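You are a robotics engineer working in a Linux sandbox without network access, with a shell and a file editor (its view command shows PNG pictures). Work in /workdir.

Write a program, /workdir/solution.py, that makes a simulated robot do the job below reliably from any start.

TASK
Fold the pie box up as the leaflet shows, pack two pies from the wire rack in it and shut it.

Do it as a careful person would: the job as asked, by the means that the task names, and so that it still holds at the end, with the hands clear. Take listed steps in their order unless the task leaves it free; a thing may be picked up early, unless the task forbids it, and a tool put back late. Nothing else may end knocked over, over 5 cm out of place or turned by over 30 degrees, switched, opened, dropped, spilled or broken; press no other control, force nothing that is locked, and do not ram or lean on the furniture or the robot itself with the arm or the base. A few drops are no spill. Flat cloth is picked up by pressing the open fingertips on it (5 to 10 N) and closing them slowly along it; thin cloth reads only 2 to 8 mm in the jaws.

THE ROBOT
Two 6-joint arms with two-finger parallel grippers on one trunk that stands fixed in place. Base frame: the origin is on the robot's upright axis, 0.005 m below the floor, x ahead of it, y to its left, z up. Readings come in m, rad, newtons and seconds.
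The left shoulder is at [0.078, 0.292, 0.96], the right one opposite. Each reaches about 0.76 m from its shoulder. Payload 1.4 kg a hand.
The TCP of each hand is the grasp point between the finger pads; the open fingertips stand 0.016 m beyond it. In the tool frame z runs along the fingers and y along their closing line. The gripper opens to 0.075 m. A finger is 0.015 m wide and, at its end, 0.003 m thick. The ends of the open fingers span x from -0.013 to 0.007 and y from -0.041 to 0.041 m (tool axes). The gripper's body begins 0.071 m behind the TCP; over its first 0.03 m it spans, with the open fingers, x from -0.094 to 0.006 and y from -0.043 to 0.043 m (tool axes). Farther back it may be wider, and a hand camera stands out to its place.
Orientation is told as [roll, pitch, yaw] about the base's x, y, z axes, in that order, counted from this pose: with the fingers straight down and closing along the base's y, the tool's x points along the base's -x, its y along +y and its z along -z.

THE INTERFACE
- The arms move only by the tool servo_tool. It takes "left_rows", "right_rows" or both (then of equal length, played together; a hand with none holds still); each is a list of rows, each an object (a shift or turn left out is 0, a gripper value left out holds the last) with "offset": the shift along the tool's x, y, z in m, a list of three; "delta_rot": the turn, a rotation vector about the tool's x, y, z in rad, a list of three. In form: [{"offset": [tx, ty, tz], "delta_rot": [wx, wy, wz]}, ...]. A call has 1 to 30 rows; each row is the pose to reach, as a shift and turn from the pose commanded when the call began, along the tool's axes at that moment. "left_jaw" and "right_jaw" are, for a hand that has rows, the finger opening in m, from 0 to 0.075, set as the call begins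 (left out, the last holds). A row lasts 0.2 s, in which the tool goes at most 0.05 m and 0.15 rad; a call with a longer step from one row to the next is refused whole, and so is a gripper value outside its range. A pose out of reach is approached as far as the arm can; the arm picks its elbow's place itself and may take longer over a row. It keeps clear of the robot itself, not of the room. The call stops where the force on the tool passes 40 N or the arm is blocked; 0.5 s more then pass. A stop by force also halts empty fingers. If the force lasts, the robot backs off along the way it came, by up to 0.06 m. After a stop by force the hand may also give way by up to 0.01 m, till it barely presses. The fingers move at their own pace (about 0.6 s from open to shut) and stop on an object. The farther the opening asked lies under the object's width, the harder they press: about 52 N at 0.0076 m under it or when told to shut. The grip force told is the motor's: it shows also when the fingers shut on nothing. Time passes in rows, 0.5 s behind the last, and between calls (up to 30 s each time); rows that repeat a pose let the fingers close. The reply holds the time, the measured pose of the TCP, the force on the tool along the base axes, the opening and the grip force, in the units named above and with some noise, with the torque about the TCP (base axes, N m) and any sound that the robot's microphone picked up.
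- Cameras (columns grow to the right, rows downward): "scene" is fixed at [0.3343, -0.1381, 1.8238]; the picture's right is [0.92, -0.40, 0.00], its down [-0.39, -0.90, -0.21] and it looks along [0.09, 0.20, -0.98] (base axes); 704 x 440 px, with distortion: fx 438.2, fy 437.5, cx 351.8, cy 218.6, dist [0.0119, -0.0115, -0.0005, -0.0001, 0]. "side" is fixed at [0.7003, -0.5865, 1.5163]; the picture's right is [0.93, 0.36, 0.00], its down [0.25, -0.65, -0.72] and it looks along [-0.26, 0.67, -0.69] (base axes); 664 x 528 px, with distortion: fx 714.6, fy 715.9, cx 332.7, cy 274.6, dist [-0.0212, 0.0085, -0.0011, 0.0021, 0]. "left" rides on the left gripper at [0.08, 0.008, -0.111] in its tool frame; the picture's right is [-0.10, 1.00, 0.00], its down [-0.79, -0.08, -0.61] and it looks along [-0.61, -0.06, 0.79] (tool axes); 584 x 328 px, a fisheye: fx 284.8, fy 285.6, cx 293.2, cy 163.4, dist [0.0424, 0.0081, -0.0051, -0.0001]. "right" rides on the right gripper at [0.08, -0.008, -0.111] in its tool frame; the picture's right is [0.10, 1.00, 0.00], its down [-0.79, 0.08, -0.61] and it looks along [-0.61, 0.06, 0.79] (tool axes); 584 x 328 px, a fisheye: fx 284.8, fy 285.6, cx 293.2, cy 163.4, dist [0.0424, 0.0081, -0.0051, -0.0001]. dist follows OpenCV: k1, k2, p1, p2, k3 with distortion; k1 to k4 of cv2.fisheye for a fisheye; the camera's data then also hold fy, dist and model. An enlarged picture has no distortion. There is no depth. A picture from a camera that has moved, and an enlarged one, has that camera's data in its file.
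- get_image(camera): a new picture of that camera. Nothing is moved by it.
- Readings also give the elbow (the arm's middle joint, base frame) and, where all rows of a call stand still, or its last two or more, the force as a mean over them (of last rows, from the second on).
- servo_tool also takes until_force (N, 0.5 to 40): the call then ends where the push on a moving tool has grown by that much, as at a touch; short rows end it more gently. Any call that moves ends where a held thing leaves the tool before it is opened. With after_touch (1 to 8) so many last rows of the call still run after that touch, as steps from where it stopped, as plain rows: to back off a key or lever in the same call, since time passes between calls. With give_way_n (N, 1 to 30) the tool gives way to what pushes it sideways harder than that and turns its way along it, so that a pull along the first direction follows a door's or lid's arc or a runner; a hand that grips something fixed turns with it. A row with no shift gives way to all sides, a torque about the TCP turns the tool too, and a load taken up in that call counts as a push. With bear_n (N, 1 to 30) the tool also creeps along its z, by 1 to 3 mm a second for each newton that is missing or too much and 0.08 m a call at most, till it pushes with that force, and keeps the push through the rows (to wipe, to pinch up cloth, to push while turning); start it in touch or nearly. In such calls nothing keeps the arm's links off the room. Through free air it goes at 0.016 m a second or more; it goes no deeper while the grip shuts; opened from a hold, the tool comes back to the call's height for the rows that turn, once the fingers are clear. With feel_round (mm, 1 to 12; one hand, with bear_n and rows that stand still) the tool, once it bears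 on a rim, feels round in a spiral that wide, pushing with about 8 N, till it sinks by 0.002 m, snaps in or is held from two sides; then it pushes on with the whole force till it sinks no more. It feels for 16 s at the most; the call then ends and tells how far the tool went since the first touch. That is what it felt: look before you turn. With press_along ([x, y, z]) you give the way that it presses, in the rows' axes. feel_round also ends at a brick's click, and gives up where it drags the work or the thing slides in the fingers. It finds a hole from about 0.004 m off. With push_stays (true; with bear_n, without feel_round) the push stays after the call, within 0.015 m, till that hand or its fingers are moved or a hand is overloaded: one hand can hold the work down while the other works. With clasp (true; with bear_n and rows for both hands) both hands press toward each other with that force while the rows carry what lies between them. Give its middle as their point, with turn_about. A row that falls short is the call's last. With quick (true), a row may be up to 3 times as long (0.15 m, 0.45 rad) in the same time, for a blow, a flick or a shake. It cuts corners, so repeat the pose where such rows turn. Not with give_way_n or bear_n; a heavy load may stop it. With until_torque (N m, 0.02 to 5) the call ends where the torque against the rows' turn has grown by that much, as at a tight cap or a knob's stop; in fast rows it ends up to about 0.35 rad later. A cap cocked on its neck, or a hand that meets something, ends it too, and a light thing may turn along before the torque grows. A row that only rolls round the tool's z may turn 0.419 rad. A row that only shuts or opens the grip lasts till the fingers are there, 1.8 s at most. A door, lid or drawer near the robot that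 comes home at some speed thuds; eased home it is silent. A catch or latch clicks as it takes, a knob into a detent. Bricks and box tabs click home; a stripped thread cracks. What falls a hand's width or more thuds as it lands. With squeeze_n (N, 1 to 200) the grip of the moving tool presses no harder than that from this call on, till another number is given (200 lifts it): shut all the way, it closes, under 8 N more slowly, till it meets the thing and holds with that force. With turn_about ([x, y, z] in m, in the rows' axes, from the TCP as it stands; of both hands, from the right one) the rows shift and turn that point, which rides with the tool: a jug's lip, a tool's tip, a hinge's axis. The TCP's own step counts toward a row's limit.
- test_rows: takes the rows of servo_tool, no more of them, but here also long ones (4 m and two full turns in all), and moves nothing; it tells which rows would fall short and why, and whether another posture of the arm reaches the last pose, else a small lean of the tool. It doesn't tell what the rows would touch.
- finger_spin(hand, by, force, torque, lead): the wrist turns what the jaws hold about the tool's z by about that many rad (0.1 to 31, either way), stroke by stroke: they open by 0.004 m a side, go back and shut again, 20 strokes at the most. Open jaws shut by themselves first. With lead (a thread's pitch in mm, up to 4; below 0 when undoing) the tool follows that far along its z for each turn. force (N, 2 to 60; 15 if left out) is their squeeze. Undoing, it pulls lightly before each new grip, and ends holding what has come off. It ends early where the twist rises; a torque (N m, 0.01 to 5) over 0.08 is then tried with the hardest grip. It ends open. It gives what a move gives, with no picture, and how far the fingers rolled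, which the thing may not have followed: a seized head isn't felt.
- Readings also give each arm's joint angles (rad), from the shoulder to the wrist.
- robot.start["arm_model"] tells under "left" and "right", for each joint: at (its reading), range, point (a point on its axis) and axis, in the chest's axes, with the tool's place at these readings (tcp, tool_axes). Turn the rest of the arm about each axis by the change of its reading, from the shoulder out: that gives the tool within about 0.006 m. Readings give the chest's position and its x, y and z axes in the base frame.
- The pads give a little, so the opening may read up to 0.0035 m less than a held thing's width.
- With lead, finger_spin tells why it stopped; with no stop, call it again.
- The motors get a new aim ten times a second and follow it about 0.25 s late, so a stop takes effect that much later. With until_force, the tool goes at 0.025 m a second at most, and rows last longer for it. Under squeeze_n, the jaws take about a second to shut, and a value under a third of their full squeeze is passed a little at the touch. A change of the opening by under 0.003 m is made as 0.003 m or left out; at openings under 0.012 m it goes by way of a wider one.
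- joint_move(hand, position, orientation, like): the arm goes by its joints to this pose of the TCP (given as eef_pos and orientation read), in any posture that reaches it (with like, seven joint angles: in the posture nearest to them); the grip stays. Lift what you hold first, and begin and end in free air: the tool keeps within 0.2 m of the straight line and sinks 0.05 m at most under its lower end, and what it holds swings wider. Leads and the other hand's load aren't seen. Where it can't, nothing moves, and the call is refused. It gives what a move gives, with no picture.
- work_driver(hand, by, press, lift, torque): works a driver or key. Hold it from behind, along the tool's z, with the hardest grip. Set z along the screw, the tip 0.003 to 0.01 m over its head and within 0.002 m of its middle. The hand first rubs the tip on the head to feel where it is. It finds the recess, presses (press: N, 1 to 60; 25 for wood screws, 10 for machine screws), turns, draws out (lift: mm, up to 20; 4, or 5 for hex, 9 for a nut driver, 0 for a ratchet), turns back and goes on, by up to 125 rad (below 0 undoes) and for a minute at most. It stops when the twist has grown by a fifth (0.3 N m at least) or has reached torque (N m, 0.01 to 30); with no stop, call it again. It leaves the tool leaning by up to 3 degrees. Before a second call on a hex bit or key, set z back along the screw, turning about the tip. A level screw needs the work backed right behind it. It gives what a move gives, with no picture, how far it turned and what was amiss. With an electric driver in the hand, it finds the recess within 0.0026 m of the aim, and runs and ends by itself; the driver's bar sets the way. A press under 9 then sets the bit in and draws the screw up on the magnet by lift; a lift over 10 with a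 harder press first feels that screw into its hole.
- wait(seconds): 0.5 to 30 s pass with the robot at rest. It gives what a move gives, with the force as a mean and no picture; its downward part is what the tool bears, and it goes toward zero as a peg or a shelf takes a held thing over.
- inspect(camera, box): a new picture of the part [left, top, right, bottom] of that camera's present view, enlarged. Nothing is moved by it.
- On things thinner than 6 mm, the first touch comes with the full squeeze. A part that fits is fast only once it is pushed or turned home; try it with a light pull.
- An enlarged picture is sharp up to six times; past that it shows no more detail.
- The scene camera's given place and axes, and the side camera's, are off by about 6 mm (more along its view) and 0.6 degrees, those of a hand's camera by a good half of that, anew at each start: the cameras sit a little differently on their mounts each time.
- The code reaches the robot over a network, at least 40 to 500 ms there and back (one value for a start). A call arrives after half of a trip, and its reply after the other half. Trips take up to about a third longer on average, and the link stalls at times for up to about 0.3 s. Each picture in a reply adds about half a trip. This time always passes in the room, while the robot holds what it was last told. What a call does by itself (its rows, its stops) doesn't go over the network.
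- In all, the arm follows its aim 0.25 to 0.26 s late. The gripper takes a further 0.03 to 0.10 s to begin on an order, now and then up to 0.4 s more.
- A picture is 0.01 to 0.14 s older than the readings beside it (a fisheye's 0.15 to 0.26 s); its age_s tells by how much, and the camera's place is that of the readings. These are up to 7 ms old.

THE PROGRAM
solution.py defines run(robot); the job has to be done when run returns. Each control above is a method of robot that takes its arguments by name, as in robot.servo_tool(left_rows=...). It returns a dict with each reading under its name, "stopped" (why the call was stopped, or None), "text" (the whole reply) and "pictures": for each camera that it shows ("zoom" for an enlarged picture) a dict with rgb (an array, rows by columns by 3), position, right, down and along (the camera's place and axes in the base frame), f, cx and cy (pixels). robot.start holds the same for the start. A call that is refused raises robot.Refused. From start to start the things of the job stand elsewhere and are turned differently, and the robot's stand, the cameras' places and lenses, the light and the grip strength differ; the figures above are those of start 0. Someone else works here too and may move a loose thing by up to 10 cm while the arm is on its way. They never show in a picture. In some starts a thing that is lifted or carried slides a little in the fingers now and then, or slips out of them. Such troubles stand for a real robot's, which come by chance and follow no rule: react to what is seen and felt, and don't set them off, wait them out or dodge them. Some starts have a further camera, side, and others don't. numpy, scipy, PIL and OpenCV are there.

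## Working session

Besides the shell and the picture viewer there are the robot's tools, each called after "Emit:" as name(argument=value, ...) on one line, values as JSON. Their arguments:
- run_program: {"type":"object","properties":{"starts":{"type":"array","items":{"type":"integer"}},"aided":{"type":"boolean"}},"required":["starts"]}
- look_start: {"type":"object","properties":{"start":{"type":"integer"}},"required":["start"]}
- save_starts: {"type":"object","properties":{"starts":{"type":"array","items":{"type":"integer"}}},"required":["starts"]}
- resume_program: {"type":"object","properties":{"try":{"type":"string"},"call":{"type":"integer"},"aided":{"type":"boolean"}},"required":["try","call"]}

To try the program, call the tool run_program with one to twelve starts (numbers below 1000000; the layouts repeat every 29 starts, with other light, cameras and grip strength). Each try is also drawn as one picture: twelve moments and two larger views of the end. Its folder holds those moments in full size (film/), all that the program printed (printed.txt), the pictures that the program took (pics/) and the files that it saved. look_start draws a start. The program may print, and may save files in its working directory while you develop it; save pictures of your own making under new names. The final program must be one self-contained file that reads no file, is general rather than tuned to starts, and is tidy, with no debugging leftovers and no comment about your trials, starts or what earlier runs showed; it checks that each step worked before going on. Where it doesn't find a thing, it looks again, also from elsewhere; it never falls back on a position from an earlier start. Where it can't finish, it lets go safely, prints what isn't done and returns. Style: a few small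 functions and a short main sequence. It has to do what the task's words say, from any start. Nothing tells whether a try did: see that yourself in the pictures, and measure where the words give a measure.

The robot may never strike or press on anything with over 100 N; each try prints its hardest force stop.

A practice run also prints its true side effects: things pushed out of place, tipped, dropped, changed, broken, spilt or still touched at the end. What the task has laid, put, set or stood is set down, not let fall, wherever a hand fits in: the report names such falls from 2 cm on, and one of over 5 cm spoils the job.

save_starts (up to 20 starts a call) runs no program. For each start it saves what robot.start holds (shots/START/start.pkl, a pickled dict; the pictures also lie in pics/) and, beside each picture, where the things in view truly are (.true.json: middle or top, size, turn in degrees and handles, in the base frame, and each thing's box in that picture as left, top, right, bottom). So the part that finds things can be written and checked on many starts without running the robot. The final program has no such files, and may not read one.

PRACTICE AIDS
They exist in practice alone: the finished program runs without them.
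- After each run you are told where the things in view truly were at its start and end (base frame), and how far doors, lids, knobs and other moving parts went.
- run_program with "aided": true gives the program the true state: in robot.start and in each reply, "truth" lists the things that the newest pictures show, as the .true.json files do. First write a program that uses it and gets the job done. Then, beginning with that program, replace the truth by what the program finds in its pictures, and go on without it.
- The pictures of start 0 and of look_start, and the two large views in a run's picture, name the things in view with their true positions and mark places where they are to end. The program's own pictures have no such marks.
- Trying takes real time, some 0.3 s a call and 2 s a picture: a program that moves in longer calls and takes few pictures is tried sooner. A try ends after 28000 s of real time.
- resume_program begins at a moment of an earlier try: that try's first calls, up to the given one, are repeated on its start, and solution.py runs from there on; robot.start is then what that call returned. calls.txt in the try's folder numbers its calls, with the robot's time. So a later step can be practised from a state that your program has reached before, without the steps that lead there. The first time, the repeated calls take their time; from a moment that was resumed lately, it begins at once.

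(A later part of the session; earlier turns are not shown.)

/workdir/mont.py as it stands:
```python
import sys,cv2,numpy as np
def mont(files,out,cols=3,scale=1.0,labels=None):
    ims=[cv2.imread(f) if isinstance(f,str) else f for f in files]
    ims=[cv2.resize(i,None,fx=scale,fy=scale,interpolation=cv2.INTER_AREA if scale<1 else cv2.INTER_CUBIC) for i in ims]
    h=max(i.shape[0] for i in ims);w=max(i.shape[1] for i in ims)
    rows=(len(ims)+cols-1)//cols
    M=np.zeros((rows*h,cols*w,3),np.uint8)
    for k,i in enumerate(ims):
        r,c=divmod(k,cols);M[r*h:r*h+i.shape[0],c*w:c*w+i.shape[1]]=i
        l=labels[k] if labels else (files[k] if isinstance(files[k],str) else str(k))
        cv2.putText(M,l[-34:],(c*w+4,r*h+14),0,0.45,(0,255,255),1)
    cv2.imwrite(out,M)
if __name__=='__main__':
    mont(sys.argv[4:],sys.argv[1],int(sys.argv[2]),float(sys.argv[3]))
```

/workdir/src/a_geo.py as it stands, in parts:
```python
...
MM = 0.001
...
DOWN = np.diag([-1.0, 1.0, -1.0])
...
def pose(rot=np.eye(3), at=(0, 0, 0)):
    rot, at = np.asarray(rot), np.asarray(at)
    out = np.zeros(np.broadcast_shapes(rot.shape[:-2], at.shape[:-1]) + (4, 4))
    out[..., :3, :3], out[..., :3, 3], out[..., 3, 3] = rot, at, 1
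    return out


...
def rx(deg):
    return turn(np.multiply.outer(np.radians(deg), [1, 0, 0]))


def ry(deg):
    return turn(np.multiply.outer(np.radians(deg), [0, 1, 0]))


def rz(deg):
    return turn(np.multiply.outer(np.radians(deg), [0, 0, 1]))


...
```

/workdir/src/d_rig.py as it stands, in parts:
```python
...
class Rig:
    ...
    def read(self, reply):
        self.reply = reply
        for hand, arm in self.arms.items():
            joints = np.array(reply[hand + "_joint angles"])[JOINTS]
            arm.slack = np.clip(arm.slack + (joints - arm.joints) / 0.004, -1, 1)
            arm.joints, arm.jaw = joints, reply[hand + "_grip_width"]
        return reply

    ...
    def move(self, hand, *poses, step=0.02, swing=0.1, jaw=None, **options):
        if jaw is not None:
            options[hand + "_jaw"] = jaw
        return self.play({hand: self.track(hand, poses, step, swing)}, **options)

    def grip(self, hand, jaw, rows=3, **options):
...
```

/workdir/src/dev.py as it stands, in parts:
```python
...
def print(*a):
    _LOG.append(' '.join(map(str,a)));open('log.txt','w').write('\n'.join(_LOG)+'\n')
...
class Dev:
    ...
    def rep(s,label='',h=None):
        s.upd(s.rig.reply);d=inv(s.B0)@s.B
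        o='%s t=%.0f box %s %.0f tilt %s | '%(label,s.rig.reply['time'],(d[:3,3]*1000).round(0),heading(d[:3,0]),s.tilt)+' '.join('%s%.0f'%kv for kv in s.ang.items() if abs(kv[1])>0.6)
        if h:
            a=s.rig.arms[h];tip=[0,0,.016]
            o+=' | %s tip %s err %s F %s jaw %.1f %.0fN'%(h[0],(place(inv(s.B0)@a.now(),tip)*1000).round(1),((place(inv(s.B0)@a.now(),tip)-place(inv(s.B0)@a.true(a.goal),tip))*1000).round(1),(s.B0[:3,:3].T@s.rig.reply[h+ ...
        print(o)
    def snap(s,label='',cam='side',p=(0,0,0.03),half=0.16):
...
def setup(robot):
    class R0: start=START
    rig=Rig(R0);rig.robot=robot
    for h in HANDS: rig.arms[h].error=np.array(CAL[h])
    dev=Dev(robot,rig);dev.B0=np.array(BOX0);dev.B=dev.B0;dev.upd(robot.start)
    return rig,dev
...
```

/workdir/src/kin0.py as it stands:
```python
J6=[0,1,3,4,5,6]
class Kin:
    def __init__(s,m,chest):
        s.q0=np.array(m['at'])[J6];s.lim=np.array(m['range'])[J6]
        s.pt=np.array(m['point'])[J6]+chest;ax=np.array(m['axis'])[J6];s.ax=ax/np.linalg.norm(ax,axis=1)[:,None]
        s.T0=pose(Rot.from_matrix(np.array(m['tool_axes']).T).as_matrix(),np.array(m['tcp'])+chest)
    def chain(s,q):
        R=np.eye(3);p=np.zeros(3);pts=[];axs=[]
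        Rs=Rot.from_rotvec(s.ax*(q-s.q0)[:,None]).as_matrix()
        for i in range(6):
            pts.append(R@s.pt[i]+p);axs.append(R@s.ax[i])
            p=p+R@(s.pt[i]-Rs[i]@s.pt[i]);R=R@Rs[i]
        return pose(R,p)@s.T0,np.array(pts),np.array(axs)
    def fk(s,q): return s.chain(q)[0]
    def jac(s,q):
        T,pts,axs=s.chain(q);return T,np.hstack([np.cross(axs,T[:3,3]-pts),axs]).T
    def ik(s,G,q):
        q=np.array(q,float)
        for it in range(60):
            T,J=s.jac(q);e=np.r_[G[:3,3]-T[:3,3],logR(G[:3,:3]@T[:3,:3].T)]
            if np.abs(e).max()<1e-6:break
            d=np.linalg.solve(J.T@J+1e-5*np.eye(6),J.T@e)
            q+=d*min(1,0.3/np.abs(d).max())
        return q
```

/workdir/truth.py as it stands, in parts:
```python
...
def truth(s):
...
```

```bash
cd /workdir && for f in src/dev.py src/vis0.py src/t.py build.py last.sh; do echo "=== $f"; cat $f; done
```

```text
=== src/dev.py
import pickle,time,re
np.set_printoptions(precision=3,suppress=True,linewidth=200)
_LOG=[]
def print(*a):
    _LOG.append(' '.join(map(str,a)));open('log.txt','w').write('\n'.join(_LOG)+'\n')
def note(r):
    ex=[l for l in r['text'].split('\n') if not re.match(r'(time|left_|right_|chest|left joints|right joints)',l)]
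    if ex or r['stopped']: print('NOTE',r['stopped'],ex)
    if 'out of reach' in r['text']: raise Trouble('short')
SH={'left side':'LS','right side':'RS','left front ear':'LF','right front ear':'RF','left back ear':'LB','right back ear':'RB','front wall':'FW','wall top':'WT','inner wall':'IW','back wall':'BW','lid':'LID','lid flap':'FL','left lid wing':'LW','right lid wing':'RW'}
class Dev:
    def __init__(s,robot,rig):
        s.robot=robot;s.rig=rig;s.B=None;s.ang={};s.n=0;s.ims=[];s.B0=None
    def upd(s,r):
        T={t['name']:t for t in r.get('truth',[])}
        s.ang={v:T['pie box '+k]['now'] for k,v in SH.items() if 'pie box '+k in T}
        if 'pie box' in T:
            b=T['pie box'];y=(b['yaw']-90+155)%180-155;s.tilt=b['tilt']
            s.B=pose(rz(y),[*b['centre'][:2],(b['centre'][2]+sum(b['foot_top_z']))/3])
    def rep(s,label='',h=None):
        s.upd(s.rig.reply);d=inv(s.B0)@s.B
        o='%s t=%.0f box %s %.0f tilt %s | '%(label,s.rig.reply['time'],(d[:3,3]*1000).round(0),heading(d[:3,0]),s.tilt)+' '.join('%s%.0f'%kv for kv in s.ang.items() if abs(kv[1])>0.6)
        if h:
            a=s.rig.arms[h];tip=[0,0,.016]
            o+=' | %s tip %s err %s F %s jaw %.1f %.0fN'%(h[0],(place(inv(s.B0)@a.now(),tip)*1000).round(1),((place(inv(s.B0)@a.now(),tip)-place(inv(s.B0)@a.true(a.goal),tip))*1000).round(1),(s.B0[:3,:3].T@s.rig.reply[h+'_contact_force']).round(0),a.jaw*1000,s.rig.reply[h+'_grasp_force'])
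        print(o)
    def snap(s,label='',cam='side',p=(0,0,0.03),half=0.16):
        if cam in HANDS: r=s.robot.get_image(camera=cam);im=r['pictures'][cam]['rgb']
        else:
            c=START['pictures'][cam];d=place(inv(camera_pose(c))@s.B,p);u,v=pixels(c,d);h=half*c['f']/d[2];H,W=c['shape'][:2]
            r=s.robot.inspect(camera=cam,box=[int(max(0,u-h)),int(max(0,v-h*H/W)),int(min(W,u+h)),int(min(H,v+h*H/W))]);im=r['pictures']['zoom']['rgb']
        s.upd(r)
        im=cv2.resize(im[...,::-1],None,fx=480/im.shape[1],fy=480/im.shape[1],interpolation=cv2.INTER_AREA);im=cv2.copyMakeBorder(im,0,400,0,0,0)[:380].copy()
        cv2.putText(im,label+' '+' '.join('%s%.0f'%kv for kv in s.ang.items() if abs(kv[1])>0.6),(3,13),0,0.4,(0,255,255),1);s.ims.append(im)
        L=s.ims+[0*im]*(-len(s.ims)%4);cv2.imwrite('snaps.jpg',np.vstack([np.hstack(L[i:i+4]) for i in range(0,len(L),4)]))
def setup(robot):
    class R0: start=START
    rig=Rig(R0);rig.robot=robot
    for h in HANDS: rig.arms[h].error=np.array(CAL[h])
    dev=Dev(robot,rig);dev.B0=np.array(BOX0);dev.B=dev.B0;dev.upd(robot.start)
    return rig,dev
def run(robot):
    import traceback
    try: main(robot)
    except Exception as e: print('EXC',repr(e),[(f.name,f.lineno) for f in traceback.extract_tb(e.__traceback__)])
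=== src/vis0.py
HALF=[(-291,60.4),(-248,72.3),(-248,77),(-240.8,77),(-225.3,119.8),(-173.8,119.8),(-145,102),(-135.9,94.5),(-129,85),(-127.2,77),(-120.3,77),(-120.3,81.5),(-66,81.5),(-66,84.5),(-124.5,84.5),(-124.5,120.5),(-104.7,130.3),(-66,130.3),(-66,132.3),(66,132.3),(66,130.3),(104.7,130.3),(124.5,120.5),(124.5,84.5),(66,84.5),(66,82.7),(120.3,82.7),(120.3,79),(173.8,76),(173.8,62),(176.7,60),(176.7,29),(173.8,27.5)]
OUT=np.array(HALF+[(x,-y) for x,y in HALF[::-1]])/1000
def outline_samples(step=0.005):
    P=[];N=[]
    for a,b in zip(OUT,np.roll(OUT,-1,0)):
        L=np.linalg.norm(b-a);m=(a+b)/2
        if L<0.008 or (0.08<abs(m[1])<0.086 and abs(m[0])<0.13): continue
        n=max(1,int(L/step));d=(b-a)/L
        for t in np.linspace(0.003,L-0.003,n) if n>1 else [L/2]: P.append([*(a+d*t),0.0016]);N.append([-d[1],d[0],0])
    return np.array(P),np.array(N)
OP,ON=outline_samples()
def cam_pose(c): return pose(Rot.from_matrix(np.array([c['right'],c['down'],c['along']]).T).as_matrix(),c['position'])
def ap(T,P): return np.asarray(P)@T[:3,:3].T+T[:3,3]
def pix(c,P):
    x,y,z=P[...,0],P[...,1],P[...,2];k=c.get('dist')
    if c.get('model')=='fisheye':
        r=np.hypot(x,y)+1e-9;t=np.arctan2(r,z);t2=np.minimum(t,1.4)**2
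        s=t*(1+t2*(k[0]+t2*(k[1]+t2*(k[2]+t2*k[3]))))/r;x=x*s;y=y*s
    else:
        z=np.maximum(z,1e-3);x=x/z;y=y/z
        if k is not None:
            r=np.minimum(x*x+y*y,1.5);s=1+r*(k[0]+r*(k[1]+r*k[4]))
            x,y=x*s+2*k[2]*x*y+k[3]*(r+2*x*x),y*s+k[2]*(r+2*y*y)+2*k[3]*x*y
    return np.stack([c['cx']+c['f']*x,c['cy']+c.get('fy',c['f'])*y],-1)
def samp(im,uv):
    uv=uv.astype(np.float32);return cv2.remap(im,uv[...,0],uv[...,1],cv2.INTER_LINEAR,borderMode=cv2.BORDER_CONSTANT,borderValue=(np.nan,)*3)
def fit_flat(c,T,verbose=False):
    # T: blank in camera
    L=np.log(cv2.GaussianBlur(c['rgb'].astype(np.float32),(0,0),0.7)+8)
    warm=L[...,0]-L[...,2]
    a=pix(c,ap(T,OP-ON*0.004));b=pix(c,ap(T,OP+ON*0.004))
    best=None
    for wz in np.radians([-6,-3,0,3,6]):
      W=np.array([[wx,wy,wz] for wx in np.radians(np.arange(-10,10.1,.7)) for wy in np.radians(np.arange(-10,10.1,.7))])
      Rs=Rot.from_rotvec(W).as_matrix()
      a=pix(c,ap(T,OP-ON*0.005)@Rs.transpose(0,2,1));b=pix(c,ap(T,OP+ON*0.005)@Rs.transpose(0,2,1))
      s=np.nansum(np.clip(np.minimum(samp(warm,b)-samp(warm,a),samp(L[...,2].copy(),a)-samp(L[...,2].copy(),b)),0,0.2),1)
      if best is None or s.max()>best[0]: best=(s.max(),Rs[s.argmax()])
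    T=pose(best[1])@T
    B=cv2.GaussianBlur(c['rgb'][...,2].astype(np.float32),(0,0),0.7)
    for reach in[14,10,7,4,3,2.5]:
        p=pix(c,ap(T,OP));t=pix(c,ap(T,OP+np.cross(ON,[0,0,1])*1e-4))-p;t/=np.linalg.norm(t,axis=1)[:,None]
        n=np.c_[t[:,1],-t[:,0]];n*=np.sign(((pix(c,ap(T,OP+ON*1e-3))-p)*n).sum(1))[:,None]
        s=np.arange(-reach-2,reach+2.1,0.5);uv=p[:,None]+n[:,None]*s[None,:,None]
        v=samp(B,uv);gr=np.nan_to_num(v[:,2:-6]-v[:,6:-2]);s=s[4:-4]
        k=np.clip(gr.argmax(1),1,len(s)-2);i=np.arange(len(k));g0,g1,g2=gr[i,k-1],gr[i,k],gr[i,k+1]
        off=s[k]+0.5*np.clip(0.5*(g0-g2)/np.minimum(g0-2*g1+g2,-1e-6),-1,1)
        e=p+n*off[:,None]
        wo=samp(warm,(e+n*5)[None])[0]-samp(warm,(e-n*3)[None])[0]
        ok=(g1>0.08*np.nanmax(np.nan_to_num(v),1))&(wo>0.06)
        for it in range(4):
            P=ap(T,OP);p=pix(c,P);r=((e-p)*n).sum(1)
            J=np.stack([((pix(c,P+1e-5*(np.eye(3)[j] if j<3 else np.cross(np.eye(3)[j-3],P)))-p)*n).sum(1)/1e-5 for j in range(6)],1)
            w=ok/(1+(r/(reach/5))**2)**(2 if reach<8 else 1)
            H=J.T@(J*w[:,None])+np.diag([1e4]*3+[1e2]*3)*(reach/4)**2
            d=np.linalg.solve(H,J.T@(w*r));T=pose(rv(d[3:]),d[:3])@T
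    good=ok&(np.abs(r)<1)
    return T,good.sum(),r[good].std(),H,e[good]
=== src/t.py
def main(robot):
    rig,dev=setup(robot);B=dev.B0
    def P(R,p,pt=(0,0,13.5)): return B@pose(R@DOWN,np.array(p)*MM)@pose(at=-np.array(pt)*MM)
    h='left'
    rig.move(h,P(rx(0),(-55,0,60)),P(rx(0),(-55,0,10)),jaw=0.072)
    rig.move(h,P(rx(0),(-55,0,-6)),step=0.003);dev.rep('down',h)
    rig.move(h,P(rz(-10),(-125,-40,-6)),step=0.005,swing=0.02);dev.rep('drag',h)
    rig.move(h,P(rz(-10),(-125,-40,40)),step=0.005);dev.rep('up',h)
    B=dev.B if 'truth' in robot.start else B@pose(rz(-10),[-.07,-.05,0])
    dev.B0=B
    Y=104
    rig.move(h,P(rx(-1),(0,Y,60)),P(rx(-1),(0,Y,10)),jaw=0.072)
    rig.move(h,P(rx(1),(0,Y,-22)),step=0.003);dev.rep('down',h)
    rig.grip(h,0.05,squeeze_n=4);dev.rep('jaw',h)
    dev.snap('sq',h)
    g=rig.arms[h].jaw*500
    for a in(5,10,16,24,32):
        rig.move(h,P(rx(a),(0,Y-g,-22),(0,-g,13.5)),step=0.003,swing=0.03);dev.rep('roll%d'%a,h)
        if a==10: dev.snap('roll',h)
    dev.snap('roll',h)
    rig.move(h,P(rx(32),(0,Y-g,8),(0,-g,13.5)),jaw=0.075,step=0.004,squeeze_n=200);dev.rep('open',h)
    rig.move(h,P(rx(32),(0,Y-g,80),(0,-g,13.5)));dev.rep('up',h)
    B=dev.B
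    Rr=rz(10)@ry(-35)
    rig.move('left',P(Rr,(-60,20,100)),P(Rr,(-60,20,15)),jaw=0.0)
    rig.move('left',P(Rr,(-60,20,-15)),step=0.003);dev.rep('hold',h)
    Rl=rx(15)@rz(180);h='right';pt=(0,15,13.5)
    X=50
    rig.move(h,P(Rl,(X+100,-300,150)),P(Rl,(X,-142,20),pt),jaw=0.03)
    rig.move(h,P(Rl,(X,-142,-5),pt),step=0.003);dev.rep('down',h)
    for y in(-134,-126):
        rig.move(h,P(Rl,(X,y,-5),pt),step=0.002);dev.rep('y%d'%y,h)
    dev.snap('in',h)
    for a,r in[(5,44),(12,44),(20,44),(30,43),(45,42)]:
        rig.move(h,P(Rl,(X,-81.5-r*np.cos(np.radians(a)),r*np.sin(np.radians(a))-3),pt),step=0.002);dev.rep('a%d'%a,h)
    dev.snap('45',h)
    rig.move(h,P(Rl,(X,-130,35),pt),P(Rl,(X,-130,65),pt),step=0.005);dev.rep('off')
    rig.grip(h,0.03,rows=30);dev.rep('wait')
    dev.snap('end')
=== build.py
import sys,pickle,numpy as np
from truth import start
from cal1 import truebox
s=int(sys.argv[1]);st=start(s);C=pickle.load(open('CAL.pkl','rb'))
S={k:v for k,v in st.items() if k not in('pictures','text')}
S['pictures']={c:{**{k:(v.tolist() if isinstance(v,np.ndarray) else v) for k,v in p.items() if k!='rgb'},'shape':p['rgb'].shape} for c,p in st['pictures'].items()}
src=''.join(open(f'src/{f}.py').read() for f in ['a_geo','b_arm','c_cam','d_rig','dev']+sys.argv[2:])
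src+=f"\nSTART={S!r}\nCAL={ {h:C[s,h] for h in('left','right')}!r}\nBOX0={truebox(s).tolist()!r}\n"
open('solution.py','w').write(src)
# dry run
import os
G={};exec(src,G);G['Dev'].snap=lambda *a,**k:None;G['Dev'].rep=lambda *a,**k:None;G['print']=lambda *a:print(*a) if a and a[0]=='EXC' else None
class Mock:
    def __init__(m):
        m.start=st;m.A={h:G['Arm'](h,st) for h in('left','right')};m.r={k:v for k,v in st.items() if k!='pictures'};m.r['text']='time';m.n=0
    def servo_tool(m,**k):
        m.n+=1
        for h,a in m.A.items():
            if h+'_rows' in k:
                o=np.array([[0,0,0]]+[r['offset'] for r in k[h+'_rows']]);assert np.linalg.norm(np.diff(o,axis=0),axis=1).max()<0.05
                r=k[h+'_rows'][-1];a.order=a.inverse(a.chain(a.order)[0]@G['pose'](G['turn'](r.get('delta_rot',[0,0,0])),r['offset']))
                m.r[h+'_joint angles']=np.insert(a.order,2,0)
            if h+'_jaw' in k: m.r[h+'_grip_width']=k[h+'_jaw']
        return dict(m.r)
if not os.environ.get('NODRY'): m=Mock();G['run'](m);print('dry calls',m.n)
=== last.sh
d=$(ls -dt runs/*/ | head -1); echo $d; cut -c1-230 $d/log.txt | sed 's/\. /  /g; s/\.\]/]/g; s/  */ /g; s/\[ /[/g; s/-0 /0 /g; s/ tilt 0//'; rm -f v/s.jpg; [ -f $d/snaps.jpg ] && cp $d/snaps.jpg v/s.jpg; date
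```

View /workdir/start0/pics/000_side.png

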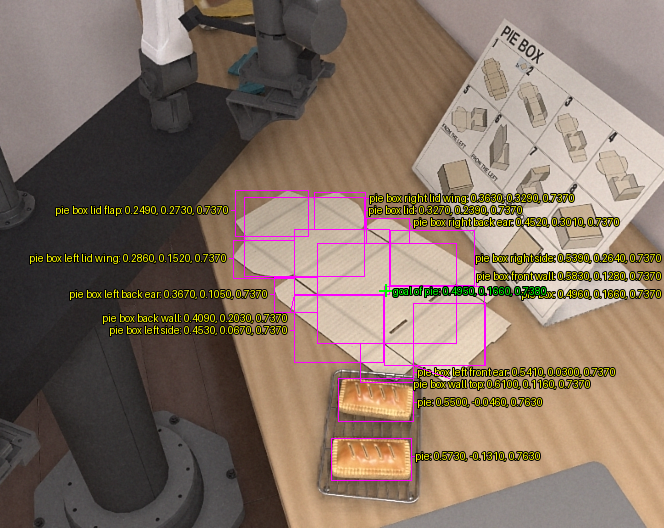

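```bash
cd /workdir && cat truth.py cal1.py | head -60; ls v runs; python3 -c "
from truth import *
import json
T=truth(1)
for k,v in (T.items() if isinstance(T,dict) else enumerate(T)): print(k,json.dumps(v)[:400])
"
```

```text
import json,pickle,numpy as np
def truth(s):
    T={};pies=[]
    for c in ['scene','side','left','right']:
        try: t=json.load(open(f'shots/{s}/pics/000_{c}.true.json'))['things']
        except: continue
        for x in t:
            if x['name']=='pie':
                if x['centre'] not in [p['centre'] for p in pies]: pies.append(x)
            else: T[x['name']]=x
    return T,pies
def start(s): return pickle.load(open(f'shots/{s}/start.pkl','rb'))
if __name__=='__main__':
  names=set()
  for s in range(40):
    T,pies=truth(s)
    names|=set(T)
    b=T['pie box'];f=T.get('pie box lid',T.get('pie box back wall'))
    d=-(np.array(f['centre'])-b['centre'])
    st=start(s)
    print(s,b['centre'],'front %.0f'%np.degrees(np.arctan2(d[1],d[0])),[(p['centre'][:2],p['yaw']) for p in pies],len(T),st['pictures']['scene']['position'],st['pictures']['scene']['f'],st['pictures'].get('side',{}).get('position'),st['left_eef_pos'],st['right_eef_pos'])
  print(names)
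exec(open('src/base0.py').read());exec(open('src/kin0.py').read());exec(open('src/vis0.py').read())
from truth import *
from mont import mont
import warnings;warnings.simplefilter('ignore')
LOC={'pie box':(0,0),'pie box back wall':(-94.7,0),'pie box front wall':(94.8,0),'pie box lid':(-184.2,0),'pie box lid flap':(-269.1,0),'pie box wall top':(123.7,0),'pie box left side':(0,-107.2),'pie box right side':(0,107.2),'pie box left lid wing':(-187.2,-96.2),'pie box right lid wing':(-187.2,96.2),'pie box left back ear':(-94.2,-107.1),'pie box right back ear':(-94.2,107.1),'pie box left front ear':(95.1,-106.8),'pie box right front ear':(95.1,106.8),'pie box inner wall':(151.8,0)}
def truebox(s):
    T,_=truth(s);n=[k for k in LOC if k in T]
    a=np.array([complex(*LOC[k]) for k in n])/1000;b=np.array([complex(*T[k]['centre'][:2]) for k in n])
    r=np.sum((b-b.mean())*np.conj(a-a.mean()));r/=abs(r);o=b.mean()-r*a.mean()
    return pose(rz(np.degrees(np.angle(r))),[o.real,o.imag,(T['pie box']['centre'][2]+sum(T['pie box']['foot_top_z']))/3])
if __name__=='__main__':
  ims=[];res={}
  for s in[7,1,4]:
    L=pickle.load(open(f'runs/006_start{s}/log.pkl','rb'));B=truebox(s)
    for i,(h,qq,r) in enumerate(L):
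        c=r['pictures'][h];C=cam_pose(c)
        T,n,sd,H,e=fit_flat(c,inv(C)@B)
        Ct=B@inv(T)
        if h=='scene': print(s,h,n,sd,Ct[:3,3]-C[:3,3]);continue
        M=read_pose(r,h);Mt=Ct@inv(C)@M
        q=np.array(r[h+'_joint angles'])[J6]
        bad=np.abs(q-qq[1]).max()>0.05
        if s==7 and i%2: print(s,h,n,'%.2f'%sd,((Mt[:3,3]-M[:3,3])*1000).round(1),np.degrees(logR(M[:3,:3].T@Mt[:3,:3])).round(1),np.sign(qq[1]-qq[0]),bad)
        if bad and not res.get(('bad',s,h)): res[('bad',s,h)]=1;print('first bad',s,h,i,qq,q,r['text'][:200], r['stopped'])
        res.setdefault((s,h),[]).append((q,qq,M,C,T,H,n,B,bad))
        im=c['rgb'][...,::-1].copy()
        for p in e: cv2.circle(im,(int(p[0]),int(p[1])),1,(255,0,0),-1)
        if i%14==3: ims.append(im)
  pickle.dump(res,open('cal1.pkl','wb'));mont(ims,'v/a.jpg',3)
runs:
003_start7
004_start7
005_start1
005_start7
006_start1
006_start4
006_start7
007_start7
008_start7
009_start7
010_start7
011_start7
012_start7

v:
a.jpg
b.jpg
0 {"pie box": {"name": "pie box", "centre": [0.352, 0.151, 0.725], "size": [0.163, 0.138, 0.003], "yaw": 23.0, "tilt": 0, "foot_top_z": [0.723, 0.726], "box": [452, -10, 573, 146]}, "pie box inside": {"name": "pie box inside", "top": [0.351, 0.152, 0.726], "size": [0.136, 0.101], "yaw": 23.0}, "wire rack": {"name": "wire rack", "centre": [0.427, -0.157, 0.73], "size": [0.122, 0.189, 0.014], "yaw": 9
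1 [{"name": "pie", "centre": [0.383, -0.16, 0.751], "size": [0.05, 0.094, 0.027], "yaw": -173.0, "tilt": 0, "foot_top_z": [0.737, 0.765], "box": [442, 249, 492, 285]}, {"name": "pie", "centre": [0.471, -0.155, 0.751], "size": [0.05, 0.094, 0.027], "yaw": -180.0, "tilt": 0, "foot_top_z": [0.737, 0.765], "box": [467, 213, 494, 248]}]
```

```bash
cd /workdir && cat > src/t.py <<'EOF'
def main(robot):
    rig,dev=setup(robot);B=dev.B0
    def P(R,p,pt=(0,0,13.5)): return B@pose(R@DOWN,np.array(p)*MM)@pose(at=-np.array(pt)*MM)
    h='left'
    Y=104
    rig.move(h,P(rx(-1),(0,Y,60)),P(rx(-1),(0,Y,10)),jaw=0.072)
    rig.move(h,P(rx(1),(0,Y,-22)),step=0.003);dev.rep('down',h)
    rig.grip(h,0.05,squeeze_n=4);dev.rep('jaw',h)
    dev.snap('sq',h)
    g=rig.arms[h].jaw*500
    for a in(5,10,16,24,32):
        rig.move(h,P(rx(a),(0,Y-g,-22),(0,-g,13.5)),step=0.003,swing=0.03);dev.rep('roll%d'%a,h)
        if a==10: dev.snap('roll',h)
    dev.snap('roll',h)
    dev.snap('roll')
    rig.move(h,P(rx(32),(0,Y-g,8),(0,-g,13.5)),jaw=0.075,step=0.004,squeeze_n=200);dev.rep('open',h)
    rig.move(h,P(rx(32),(0,Y-g,80),(0,-g,13.5)));dev.rep('up',h)
    B=dev.B
    Rr=rz(10)@ry(-35)
    rig.move('left',P(Rr,(-60,40,100)),P(Rr,(-60,40,15)),jaw=0.0)
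    rig.move('left',P(Rr,(-60,40,-15)),step=0.003);dev.rep('hold',h)
    Rl=rx(15)@rz(180);h='right';pt=(0,15,13.5)
    X=50
    rig.move(h,P(Rl,(X+150,-200,200)),P(Rl,(X,-142,60),pt),P(Rl,(X,-142,20),pt),jaw=0.03)
    rig.move(h,P(Rl,(X,-142,-5),pt),step=0.003);dev.rep('down',h)
    for y in(-134,-126):
        rig.move(h,P(Rl,(X,y,-5),pt),step=0.002);dev.rep('y%d'%y,h)
    dev.snap('in',h)
    for a,r in[(5,44),(12,44),(20,44),(30,43),(45,42)]:
        rig.move(h,P(Rl,(X,-81.5-r*np.cos(np.radians(a)),r*np.sin(np.radians(a))-3),pt),step=0.002);dev.rep('a%d'%a,h)
    dev.snap('45',h)
    rig.move(h,P(Rl,(X,-130,35),pt),P(Rl,(X,-130,65),pt),step=0.005);dev.rep('off')
    rig.grip(h,0.03,rows=30);dev.rep('wait')
    dev.snap('end')
EOF
python3 build.py 1 t
```

```text
dry calls 24
```

Emit:
run_program(starts=[1], aided=true)

```text
start 1: the program ran to its end; ended at 43 s after 17 calls; force stops 0; side effects: pie box is still touched; picture: runs/013_start1/film.png
truly, at the start (base frame, m): pie box middle [0.352, 0.151, 0.725], turned 23.0 degrees; pie middle [0.383, -0.16, 0.751], turned -173.0 degrees; pie box inside top [0.351, 0.152, 0.726], turned 23.0 degrees; pie middle [0.471, -0.155, 0.751], turned -180.0 degrees; wire rack middle [0.427, -0.157, 0.73], turned 93.0 degrees; pie box inner wall middle [0.41, 0.01, 0.725], turned to -0.0 degrees (shut 90.0, open 0.0); pie box wall top middle [0.399, 0.036, 0.725], turned to -0.0 degrees (shut 90.0, open 0.0); pie box left front ear middle [0.289, 0.022, 0.725], turned to -0.0 degrees (shut 90.0, open 0.0); pie box back wall middle [0.315, 0.238, 0.725], turned to -0.0 degrees (shut 90.0, open 0.0); pie box left back ear middle [0.217, 0.197, 0.725], turned to 0.0 degrees (shut 90.0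, open 0.0); pie box left side middle [0.253, 0.109, 0.725], turned to 0.0 degrees (shut 90.0, open 0.0); pie box front wall middle [0.388, 0.063, 0.725], turned to -0.0 degrees (shut 90.0, open 0.0); pie box lid middle [0.281, 0.321, 0.725], turned to 0.0 degrees (shut 90.0, open 0.0); pie box left lid wing middle [0.191, 0.287, 0.725], turned to 0.0 degrees (shut 90.0, open 0.0); pie box right back ear middle [0.415, 0.279, 0.725], turned to 0.0 degrees (shut 90.0, open 0.0); pie box right side middle [0.451, 0.192, 0.725], turned to -0.0 degrees (shut 90.0, open 0.0)
truly, at the end (base frame, m): pie box middle [0.371, 0.145, 0.725], turned 22.0 degrees; pie middle [0.383, -0.16, 0.751], turned -173.0 degrees; pie box inside top [0.371, 0.147, 0.726], turned 22.0 degrees; pie middle [0.471, -0.155, 0.751], turned -180.0 degrees; pie box back wall middle [0.336, 0.233, 0.725], turned to 0.0 degrees (shut 90.0, open 0.0); pie box right back ear middle [0.435, 0.273, 0.725], turned to 0.1 degrees (shut 90.0, open 0.0); pie box right side middle [0.471, 0.185, 0.725], turned to 0.0 degrees (shut 90.0, open 0.0); pie box left front ear middle [0.308, 0.017, 0.725], turned to 0.0 degrees (shut 90.0, open 0.0); pie box lid middle [0.302, 0.316, 0.725], turned to -0.0 degrees (shut 90.0, open 0.0); pie box right lid wing middle [0.39, 0.355, 0.725], turned to 0.0 degrees (shut 90.0, open 0.0); pie box left side middle [0.272, 0.105, 0.725], turned to 0.0 degrees (shut 90.0, open 0.0); pie box left back ear middle [0.237, 0.193, 0.725], turned to 0.0 degrees (shut 90.0, open 0.0); pie box front wall middle [0.407, 0.057, 0.725], turned to -0.0 degrees (shut 90.0, open 0.0); pie box left lid wing middle [0.212, 0.283, 0.725], turned to 0.0 degrees (shut 90.0, open 0.0); pie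 box right front ear middle [0.506, 0.097, 0.725], turned to 0.0 degrees (shut 90.0, open 0.0); pie box wall top middle [0.417, 0.031, 0.725], turned to 0.0 degrees (shut 90.0, open 0.0)
truly, parts that move: pie box inner wall turns from 90 (shut) to 0 (open) degrees: -0 at the start, -0 to -0 on the way, 0 at the end; pie box wall top turns from 90 (shut) to 0 (open) degrees: -0 at the start, -0 to -0 on the way, 0 at the end; pie box left front ear turns from 90 (shut) to 0 (open) degrees: -0 at the start, -0 to -0 on the way, 0 at the end; pie box back wall turns from 90 (shut) to 0 (open) degrees: -0 at the start, -0 to -0 on the way, 0 at the end; pie box left back ear turns from 90 (shut) to 0 (open) degrees: 0 at the start, 0 to 0 on the way, 0 at the end; pie box left side turns from 90 (shut) to 0 (open) degrees: 0 at the start, 0 to 0 on the way, 0 at the end; pie box front wall turns from 90 (shut) to 0 (open) degrees: -0 at the start, -0 to -0 on the way, -0 at the end; pie box lid turns from 90 (shut) to 0 (open) degrees: 0 at the start, -0.1 to 0 on the way, -0 at the end
```

```bash
cd /workdir && sh last.sh
```

```text
runs/013_start1/
down t=7 box [0 0 0] 0 | | l tip [-0.8 103.9 -1.5] err [-0.8 -0.1 23.1] F [3 3 14] jaw 72.0 0N
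jaw t=14 box [0 1 0] 0 | | l tip [-1.6 101.7 -1.8] err [-1.5 -2.2 22.7] F [3 3 13] jaw 62.7 2N
roll5 t=16 box [1 3 0] 0 | | l tip [-2.6 99.4 0.1] err [-2.5 -4.6 21.9] F [0 0 7] jaw 49.8 1N
roll10 t=18 box [1 3 0] 0 | | l tip [-2.3 99.3 2.8] err [-2.2 -4.6 21.8] F [3 1 10] jaw 49.8 0N
roll16 t=20 box [1 4 0] 0 | | l tip [-1.7 99.9 6 ] err [-1.7 -3.5 21.9] F [2 -1 10] jaw 49.8 0N
roll24 t=22 box [2 7 0] 0 | | l tip [-0.5 100.7 10 ] err [-0.5 -1.5 21.6] F [1 -2 9] jaw 49.5 0N
roll32 t=24 box [5 16 0] 0 | | l tip [1.9 106.6 14.1] err [1.9 6.1 21.7] F [1 -1 8] jaw 49.5 0N
open t=28 box [4 11 0] 0 | | l tip [-1.1 100.5 22.1] err [-1.1 0 -0.3] F [8 3 -4] jaw 75.0 0N
up t=30 box [4 11 0] 0 | | l tip [-0.3 100.5 93 ] err [-0.3 0 -1.4] F [0 0 -5] jaw 75.0 0N
hold t=36 box [11 15 0] -1 | | l tip [-47.7 52.9 2.4] err [7.3 2.7 19.2] F [-8 -6 24] jaw 0.0 35N
NOTE None ["right hand out of reach, approached as far as the arm can: row 30 (row 30: the arm would meet the robot's body; short by 0.021 m and 0.0 rad)"]
EXC Trouble('short') [('run', 326), ('main', 351), ('move', 273), ('play', 258), ('note', 291)]
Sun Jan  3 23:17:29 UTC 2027
```

View /workdir/v/s.jpg

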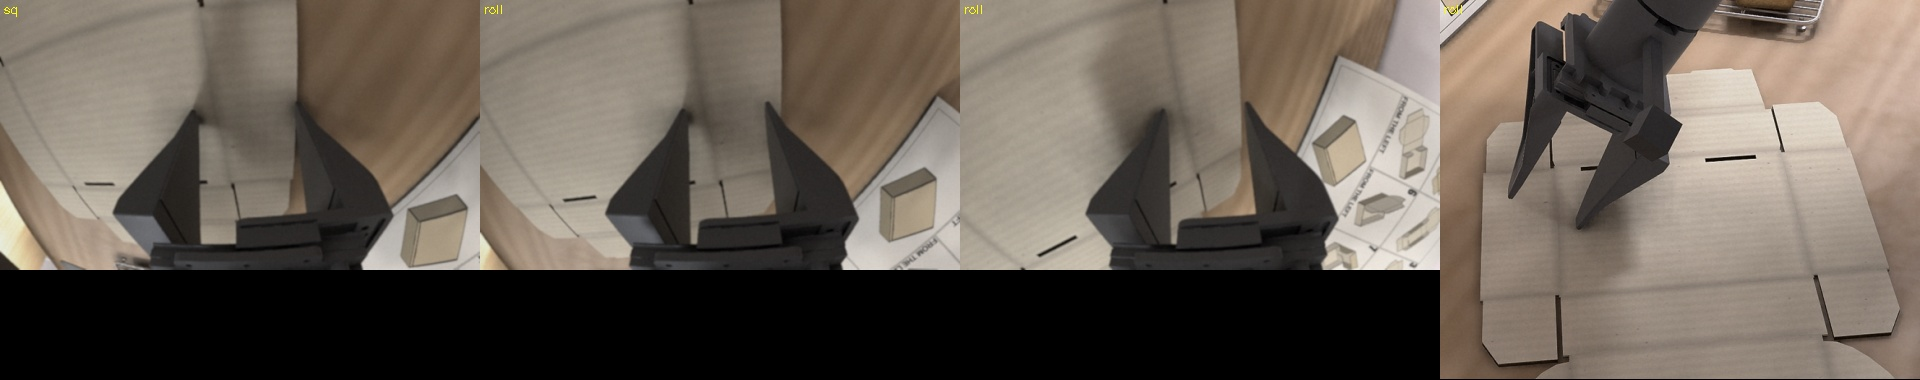

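```bash
cd /workdir && ls runs/013_start1; cat > src/t.py <<'EOF'
def main(robot):
    rig,dev=setup(robot);B=dev.B0
    def P(R,p,pt=(0,0,13.5)): return B@pose(R@DOWN,np.array(p)*MM)@pose(at=-np.array(pt)*MM)
    h='left'
    Y=104
    for sq in(8,15):
        B=dev.B0=dev.B
        rig.move(h,P(rx(-3),(0,Y,60)),P(rx(-3),(0,Y,10)),jaw=0.072)
        rig.move(h,P(rx(-1),(0,Y,-22)),step=0.003);dev.rep('down',h)
        rig.grip(h,0.04,squeeze_n=sq);dev.rep('jaw',h)
        dev.snap('sq',h)
        g=rig.arms[h].jaw*500
        for a in(2,4,6,9,14,20,28):
            rig.move(h,P(rx(a),(0,Y-g,-22),(0,-g,13.5)),step=0.003,swing=0.02);dev.rep('roll%d'%a,h)
            if a==9: dev.snap('roll',h)
            if rig.arms[h].jaw<0.045 and 'truth' in robot.start: break
        dev.snap('roll',h)
        dev.snap('roll')
        rig.move(h,P(rx(a),(0,Y-g,8),(0,-g,13.5)),jaw=0.075,step=0.004,squeeze_n=200);dev.rep('open',h)
        rig.move(h,P(rx(a),(0,Y-g,80),(0,-g,13.5)));dev.rep('up',h)
        if dev.ang.get('RS',0)>3: break
EOF
python3 build.py 1 t
```

```text
calls.txt
film
film.png
log.txt
pics
printed.txt
snaps.jpg
solution.py
dry calls 24
```

Emit:
run_program(starts=[1], aided=true)

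```text
start 1: the program ran to its end; ended at 51 s after 24 calls; force stops 0; side effects: none; picture: runs/014_start1/film.png
truly, at the start (base frame, m): pie box middle [0.352, 0.151, 0.725], turned 23.0 degrees; pie middle [0.383, -0.16, 0.751], turned -173.0 degrees; pie box inside top [0.351, 0.152, 0.726], turned 23.0 degrees; pie middle [0.471, -0.155, 0.751], turned -180.0 degrees; wire rack middle [0.427, -0.157, 0.73], turned 93.0 degrees; pie box inner wall middle [0.41, 0.01, 0.725], turned to -0.0 degrees (shut 90.0, open 0.0); pie box wall top middle [0.399, 0.036, 0.725], turned to -0.0 degrees (shut 90.0, open 0.0); pie box left front ear middle [0.289, 0.022, 0.725], turned to -0.0 degrees (shut 90.0, open 0.0); pie box back wall middle [0.315, 0.238, 0.725], turned to -0.0 degrees (shut 90.0, open 0.0); pie box left back ear middle [0.217, 0.197, 0.725], turned to 0.0 degrees (shut 90.0, open 0.0); pie box left side middle [0.253, 0.109, 0.725], turned to 0.0 degrees (shut 90.0, open 0.0); pie box front wall middle [0.388, 0.063, 0.725], turned to -0.0 degrees (shut 90.0, open 0.0); pie box lid middle [0.281, 0.321, 0.725], turned to 0.0 degrees (shut 90.0, open 0.0); pie box left lid wing middle [0.191, 0.287, 0.725], turned to 0.0 degrees (shut 90.0, open 0.0); pie box right back ear middle [0.415, 0.279, 0.725], turned to 0.0 degrees (shut 90.0, open 0.0); pie box right side middle [0.451, 0.192, 0.725], turned to -0.0 degrees (shut 90.0, open 0.0)
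truly, at the end (base frame, m): pie box middle [0.353, 0.15, 0.725], turned 22.0 degrees; pie middle [0.383, -0.16, 0.751], turned -173.0 degrees; pie box inside top [0.353, 0.152, 0.727], turned 22.0 degrees; pie middle [0.471, -0.155, 0.751], turned -180.0 degrees; pie box right side middle [0.453, 0.19, 0.725], turned to 0.0 degrees (shut 90.0, open 0.0); pie box right back ear middle [0.418, 0.278, 0.725], turned to 0.0 degrees (shut 90.0, open 0.0); pie box right front ear middle [0.488, 0.102, 0.725], turned to 0.0 degrees (shut 90.0, open 0.0); pie box back wall middle [0.318, 0.238, 0.725], turned to -0.0 degrees (shut 90.0, open 0.0); pie box front wall middle [0.389, 0.062, 0.725], turned to 0.0 degrees (shut 90.0, open 0.0); pie box wall top middle [0.4, 0.036, 0.725], turned to -0.0 degrees (shut 90.0, open 0.0); pie box right lid wing middle [0.373, 0.36, 0.725], turned to 0.0 degrees (shut 90.0, open 0.0); wire rack middle [0.427, -0.157, 0.73], turned 93.0 degrees; pie box inner wall middle [0.41, 0.009, 0.725], turned to -0.0 degrees (shut 90.0, open 0.0); pie box lid middle [0.285, 0.321, 0.725], turned to -0.0 degrees (shut 90.0, open 0.0); pie box left side middle [0.254, 0.11, 0.725], turned to 0.0 degrees (shut 90.0, open 0.0); pie box left back ear middle [0.219, 0.198, 0.725], turned to 0.0 degrees (shut 90.0, open 0.0)
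truly, parts that move: pie box inner wall turns from 90 (shut) to 0 (open) degrees: -0 at the start, -0 to -0 on the way, -0 at the end; pie box wall top turns from 90 (shut) to 0 (open) degrees: -0 at the start, -0 to -0 on the way, -0 at the end; pie box left front ear turns from 90 (shut) to 0 (open) degrees: -0 at the start, -0 to -0 on the way, 0 at the end; pie box back wall turns from 90 (shut) to 0 (open) degrees: -0 at the start, -0 to -0 on the way, -0 at the end; pie box left back ear turns from 90 (shut) to 0 (open) degrees: 0 at the start, 0 to 0 on the way, 0 at the end; pie box left side turns from 90 (shut) to 0 (open) degrees: 0 at the start, 0 to 0 on the way, 0 at the end; pie box front wall turns from 90 (shut) to 0 (open) degrees: -0 at the start, -0 to -0 on the way, 0 at the end; pie box lid turns from 90 (shut) to 0 (open) degrees: 0 at the start, 0 to 0 on the way, -0 at the end
```

```bash
cd /workdir && sh last.sh
```

```text
runs/014_start1/
down t=7 box [0 0 0] 0 | | l tip [-0.2 104.5 -2.7] err [-0.2 0.7 21.9] F [0 1 12] jaw 72.0 0N
jaw t=14 box [0 1 0] 0 | | l tip [-0.4 102.9 -2.6] err [-0.4 -1 22 ] F [2 2 13] jaw 61.2 7N
roll2 t=16 box [0 1 0] 0 | RS4 | l tip [0 103.2 -0.3] err [0 -0.8 23.2] F [3 3 10] jaw 61.2 7N
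roll4 t=17 box [0 1 0] 0 | RS6 | l tip [-0.7 102.8 0.2] err [-0.7 -1.2 22.7] F [4 3 9] jaw 60.9 5N
roll6 t=19 box [1 3 0] 0 | | l tip [-0.2 102.3 1.2] err [-0.2 -1.7 22.6] F [0 -1 9] jaw 48.0 1N
roll9 t=21 box [1 5 0] 0 | | l tip [-1.4 101.6 1.7] err [-1.4 -2.4 21.4] F [3 1 10] jaw 39.6 0N
open t=25 box [1 4 0] 0 | | l tip [2 109.3 12 ] err [2.1 5.3 1.7] F [2 3 -2] jaw 75.0 0N
up t=27 box [1 4 0] 0 | | l tip [-0.2 103.6 80.1] err [-0.1 -0.3 -2.1] F [0 0 -4] jaw 75.0 0N
down t=32 box [0 0 0] 0 | | l tip [-0.1 106 -3 ] err [-0.1 2.1 21.5] F [4 4 13] jaw 72.0 0N
jaw t=39 box [0 1 0] 0 | RS1 | l tip [-0.4 105.5 -2.6] err [-0.4 1.6 22 ] F [1 1 14] jaw 55.8 13N
roll2 t=41 box [1 -1 0] 0 | RS4 | l tip [0.5 106.9 -0.9] err [0.5 2.9 22.7] F [-1 0 9] jaw 47.7 13N
roll4 t=43 box [1 -1 0] 0 | RS6 | l tip [0.4 107.6 0.2] err [0.4 3.6 22.8] F [-1 -1 11] jaw 47.7 13N
roll6 t=45 box [0 1 0] -1 | | l tip [-0.6 106.6 0.8] err [-0.6 2.6 22.4] F [4 3 8] jaw 39.3 0N
open t=49 box [1 -4 0] -1 | | l tip [2.7 109.9 10.6] err [2.7 5.9 2.3] F [4 5 -2] jaw 75.0 0N
up t=50 box [1 -4 0] -1 | | l tip [-2.3 104.3 79.5] err [-2.3 0.3 -0.9] F [-2 0 -3] jaw 75.0 0N
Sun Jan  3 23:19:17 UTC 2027
```

```bash
cd /workdir && sed -i "s/join('%s%.0f'%kv for kv in s.ang.items() if abs(kv\[1\])>0.6)$/join('%s%.1f'%kv for kv in s.ang.items() if abs(kv[1])>0.25)/" src/dev.py && cat > src/t.py <<'EOF'
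def main(robot):
    rig,dev=setup(robot);B=dev.B0
    def P(R,p,pt=(0,0,13.5)): return B@pose(R@DOWN,np.array(p)*MM)@pose(at=-np.array(pt)*MM)
    h='left'
    Y=104
    for k in(0,1):
        B=dev.B0=dev.B
        rig.move(h,P(rx(-3),(0,Y,60)),P(rx(-3),(0,Y,10)),jaw=0.072)
        rig.move(h,P(rx(-2),(0,Y,-22)),step=0.003);dev.rep('down',h)
        rig.grip(h,0.04,squeeze_n=7);dev.rep('jaw',h)
        dev.snap('sq',h)
        g=rig.arms[h].jaw*500
        if k==0:
            a=2.5
            rig.move(h,P(rx(a),(0,Y-g,-22),(0,-g,13.5)),step=0.003,swing=0.05);dev.rep('roll%d'%a,h)
            for i in range(6): rig.read(robot.wait(seconds=1.5)) if 'truth' in robot.start else 0;dev.rep('wait',h)
            dev.snap('roll',p=(0,.13,0),half=0.05)
            a=8
        else: a=35
        rig.move(h,P(rx(a),(0,Y-g,-22),(0,-g,13.5)),step=0.01,swing=0.12);dev.rep('roll%d'%a,h)
        dev.snap('roll',h)
        rig.move(h,P(rx(a),(0,Y-g,8),(0,-g,13.5)),jaw=0.075,step=0.004,squeeze_n=200);dev.rep('open',h)
        rig.move(h,P(rx(a),(0,Y-g,80),(0,-g,13.5)));dev.rep('up',h)
        if dev.ang.get('RS',0)>3: break
    dev.snap('roll')
EOF
python3 build.py 1 t
```

```text
dry calls 13
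```

Emit:
run_program(starts=[1], aided=true)

```text
start 1: the program ran to its end; ended at 58 s after 25 calls; force stops 0; side effects: none; picture: runs/015_start1/film.png
truly, at the start (base frame, m): pie box middle [0.352, 0.151, 0.725], turned 23.0 degrees; pie middle [0.383, -0.16, 0.751], turned -173.0 degrees; pie box inside top [0.351, 0.152, 0.726], turned 23.0 degrees; pie middle [0.471, -0.155, 0.751], turned -180.0 degrees; wire rack middle [0.427, -0.157, 0.73], turned 93.0 degrees; pie box inner wall middle [0.41, 0.01, 0.725], turned to -0.0 degrees (shut 90.0, open 0.0); pie box wall top middle [0.399, 0.036, 0.725], turned to -0.0 degrees (shut 90.0, open 0.0); pie box left front ear middle [0.289, 0.022, 0.725], turned to -0.0 degrees (shut 90.0, open 0.0); pie box back wall middle [0.315, 0.238, 0.725], turned to -0.0 degrees (shut 90.0, open 0.0); pie box left back ear middle [0.217, 0.197, 0.725], turned to 0.0 degrees (shut 90.0, open 0.0); pie box left side middle [0.253, 0.109, 0.725], turned to 0.0 degrees (shut 90.0, open 0.0); pie box front wall middle [0.388, 0.063, 0.725], turned to -0.0 degrees (shut 90.0, open 0.0); pie box lid middle [0.281, 0.321, 0.725], turned to 0.0 degrees (shut 90.0, open 0.0); pie box left lid wing middle [0.191, 0.287, 0.725], turned to 0.0 degrees (shut 90.0, open 0.0); pie box right back ear middle [0.415, 0.279, 0.725], turned to 0.0 degrees (shut 90.0, open 0.0); pie box right side middle [0.451, 0.192, 0.725], turned to -0.0 degrees (shut 90.0, open 0.0)
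truly, at the end (base frame, m): pie box middle [0.362, 0.153, 0.725], turned 23.0 degrees; pie middle [0.383, -0.16, 0.751], turned -173.0 degrees; pie box inside top [0.362, 0.155, 0.727], turned 23.0 degrees; pie middle [0.471, -0.155, 0.751], turned -180.0 degrees; pie box right side middle [0.461, 0.195, 0.725], turned to 0.1 degrees (shut 90.0, open 0.0); pie box right back ear middle [0.424, 0.282, 0.725], turned to 0.0 degrees (shut 90.0, open 0.0); pie box right front ear middle [0.498, 0.107, 0.725], turned to 0.0 degrees (shut 90.0, open 0.0); pie box back wall middle [0.325, 0.24, 0.725], turned to -0.0 degrees (shut 90.0, open 0.0); pie box front wall middle [0.399, 0.066, 0.725], turned to 0.0 degrees (shut 90.0, open 0.0); pie box wall top middle [0.411, 0.039, 0.725], turned to -0.0 degrees (shut 90.0, open 0.0); pie box inner wall middle [0.422, 0.013, 0.725], turned to -0.0 degrees (shut 90.0, open 0.0); wire rack middle [0.427, -0.157, 0.73], turned 93.0 degrees; pie box right lid wing middle [0.378, 0.363, 0.725], turned to 0.0 degrees (shut 90.0, open 0.0); pie box left side middle [0.264, 0.111, 0.725], turned to 0.0 degrees (shut 90.0, open 0.0); pie box lid middle [0.29, 0.323, 0.725], turned to 0.0 degrees (shut 90.0, open 0.0); pie box left back ear middle [0.227, 0.198, 0.725], turned to 0.0 degrees (shut 90.0, open 0.0)
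truly, parts that move: pie box inner wall turns from 90 (shut) to 0 (open) degrees: -0 at the start, -0 to -0 on the way, -0 at the end; pie box wall top turns from 90 (shut) to 0 (open) degrees: -0 at the start, -0 to -0 on the way, -0 at the end; pie box left front ear turns from 90 (shut) to 0 (open) degrees: -0 at the start, -0 to -0 on the way, 0 at the end; pie box back wall turns from 90 (shut) to 0 (open) degrees: -0 at the start, -0 to -0 on the way, -0 at the end; pie box left back ear turns from 90 (shut) to 0 (open) degrees: 0 at the start, 0 to 0 on the way, 0 at the end; pie box left side turns from 90 (shut) to 0 (open) degrees: 0 at the start, 0 to 0 on the way, 0 at the end; pie box front wall turns from 90 (shut) to 0 (open) degrees: -0 at the start, -0 to -0 on the way, 0 at the end; pie box lid turns from 90 (shut) to 0 (open) degrees: 0 at the start, 0 to 0 on the way, 0 at the end
```

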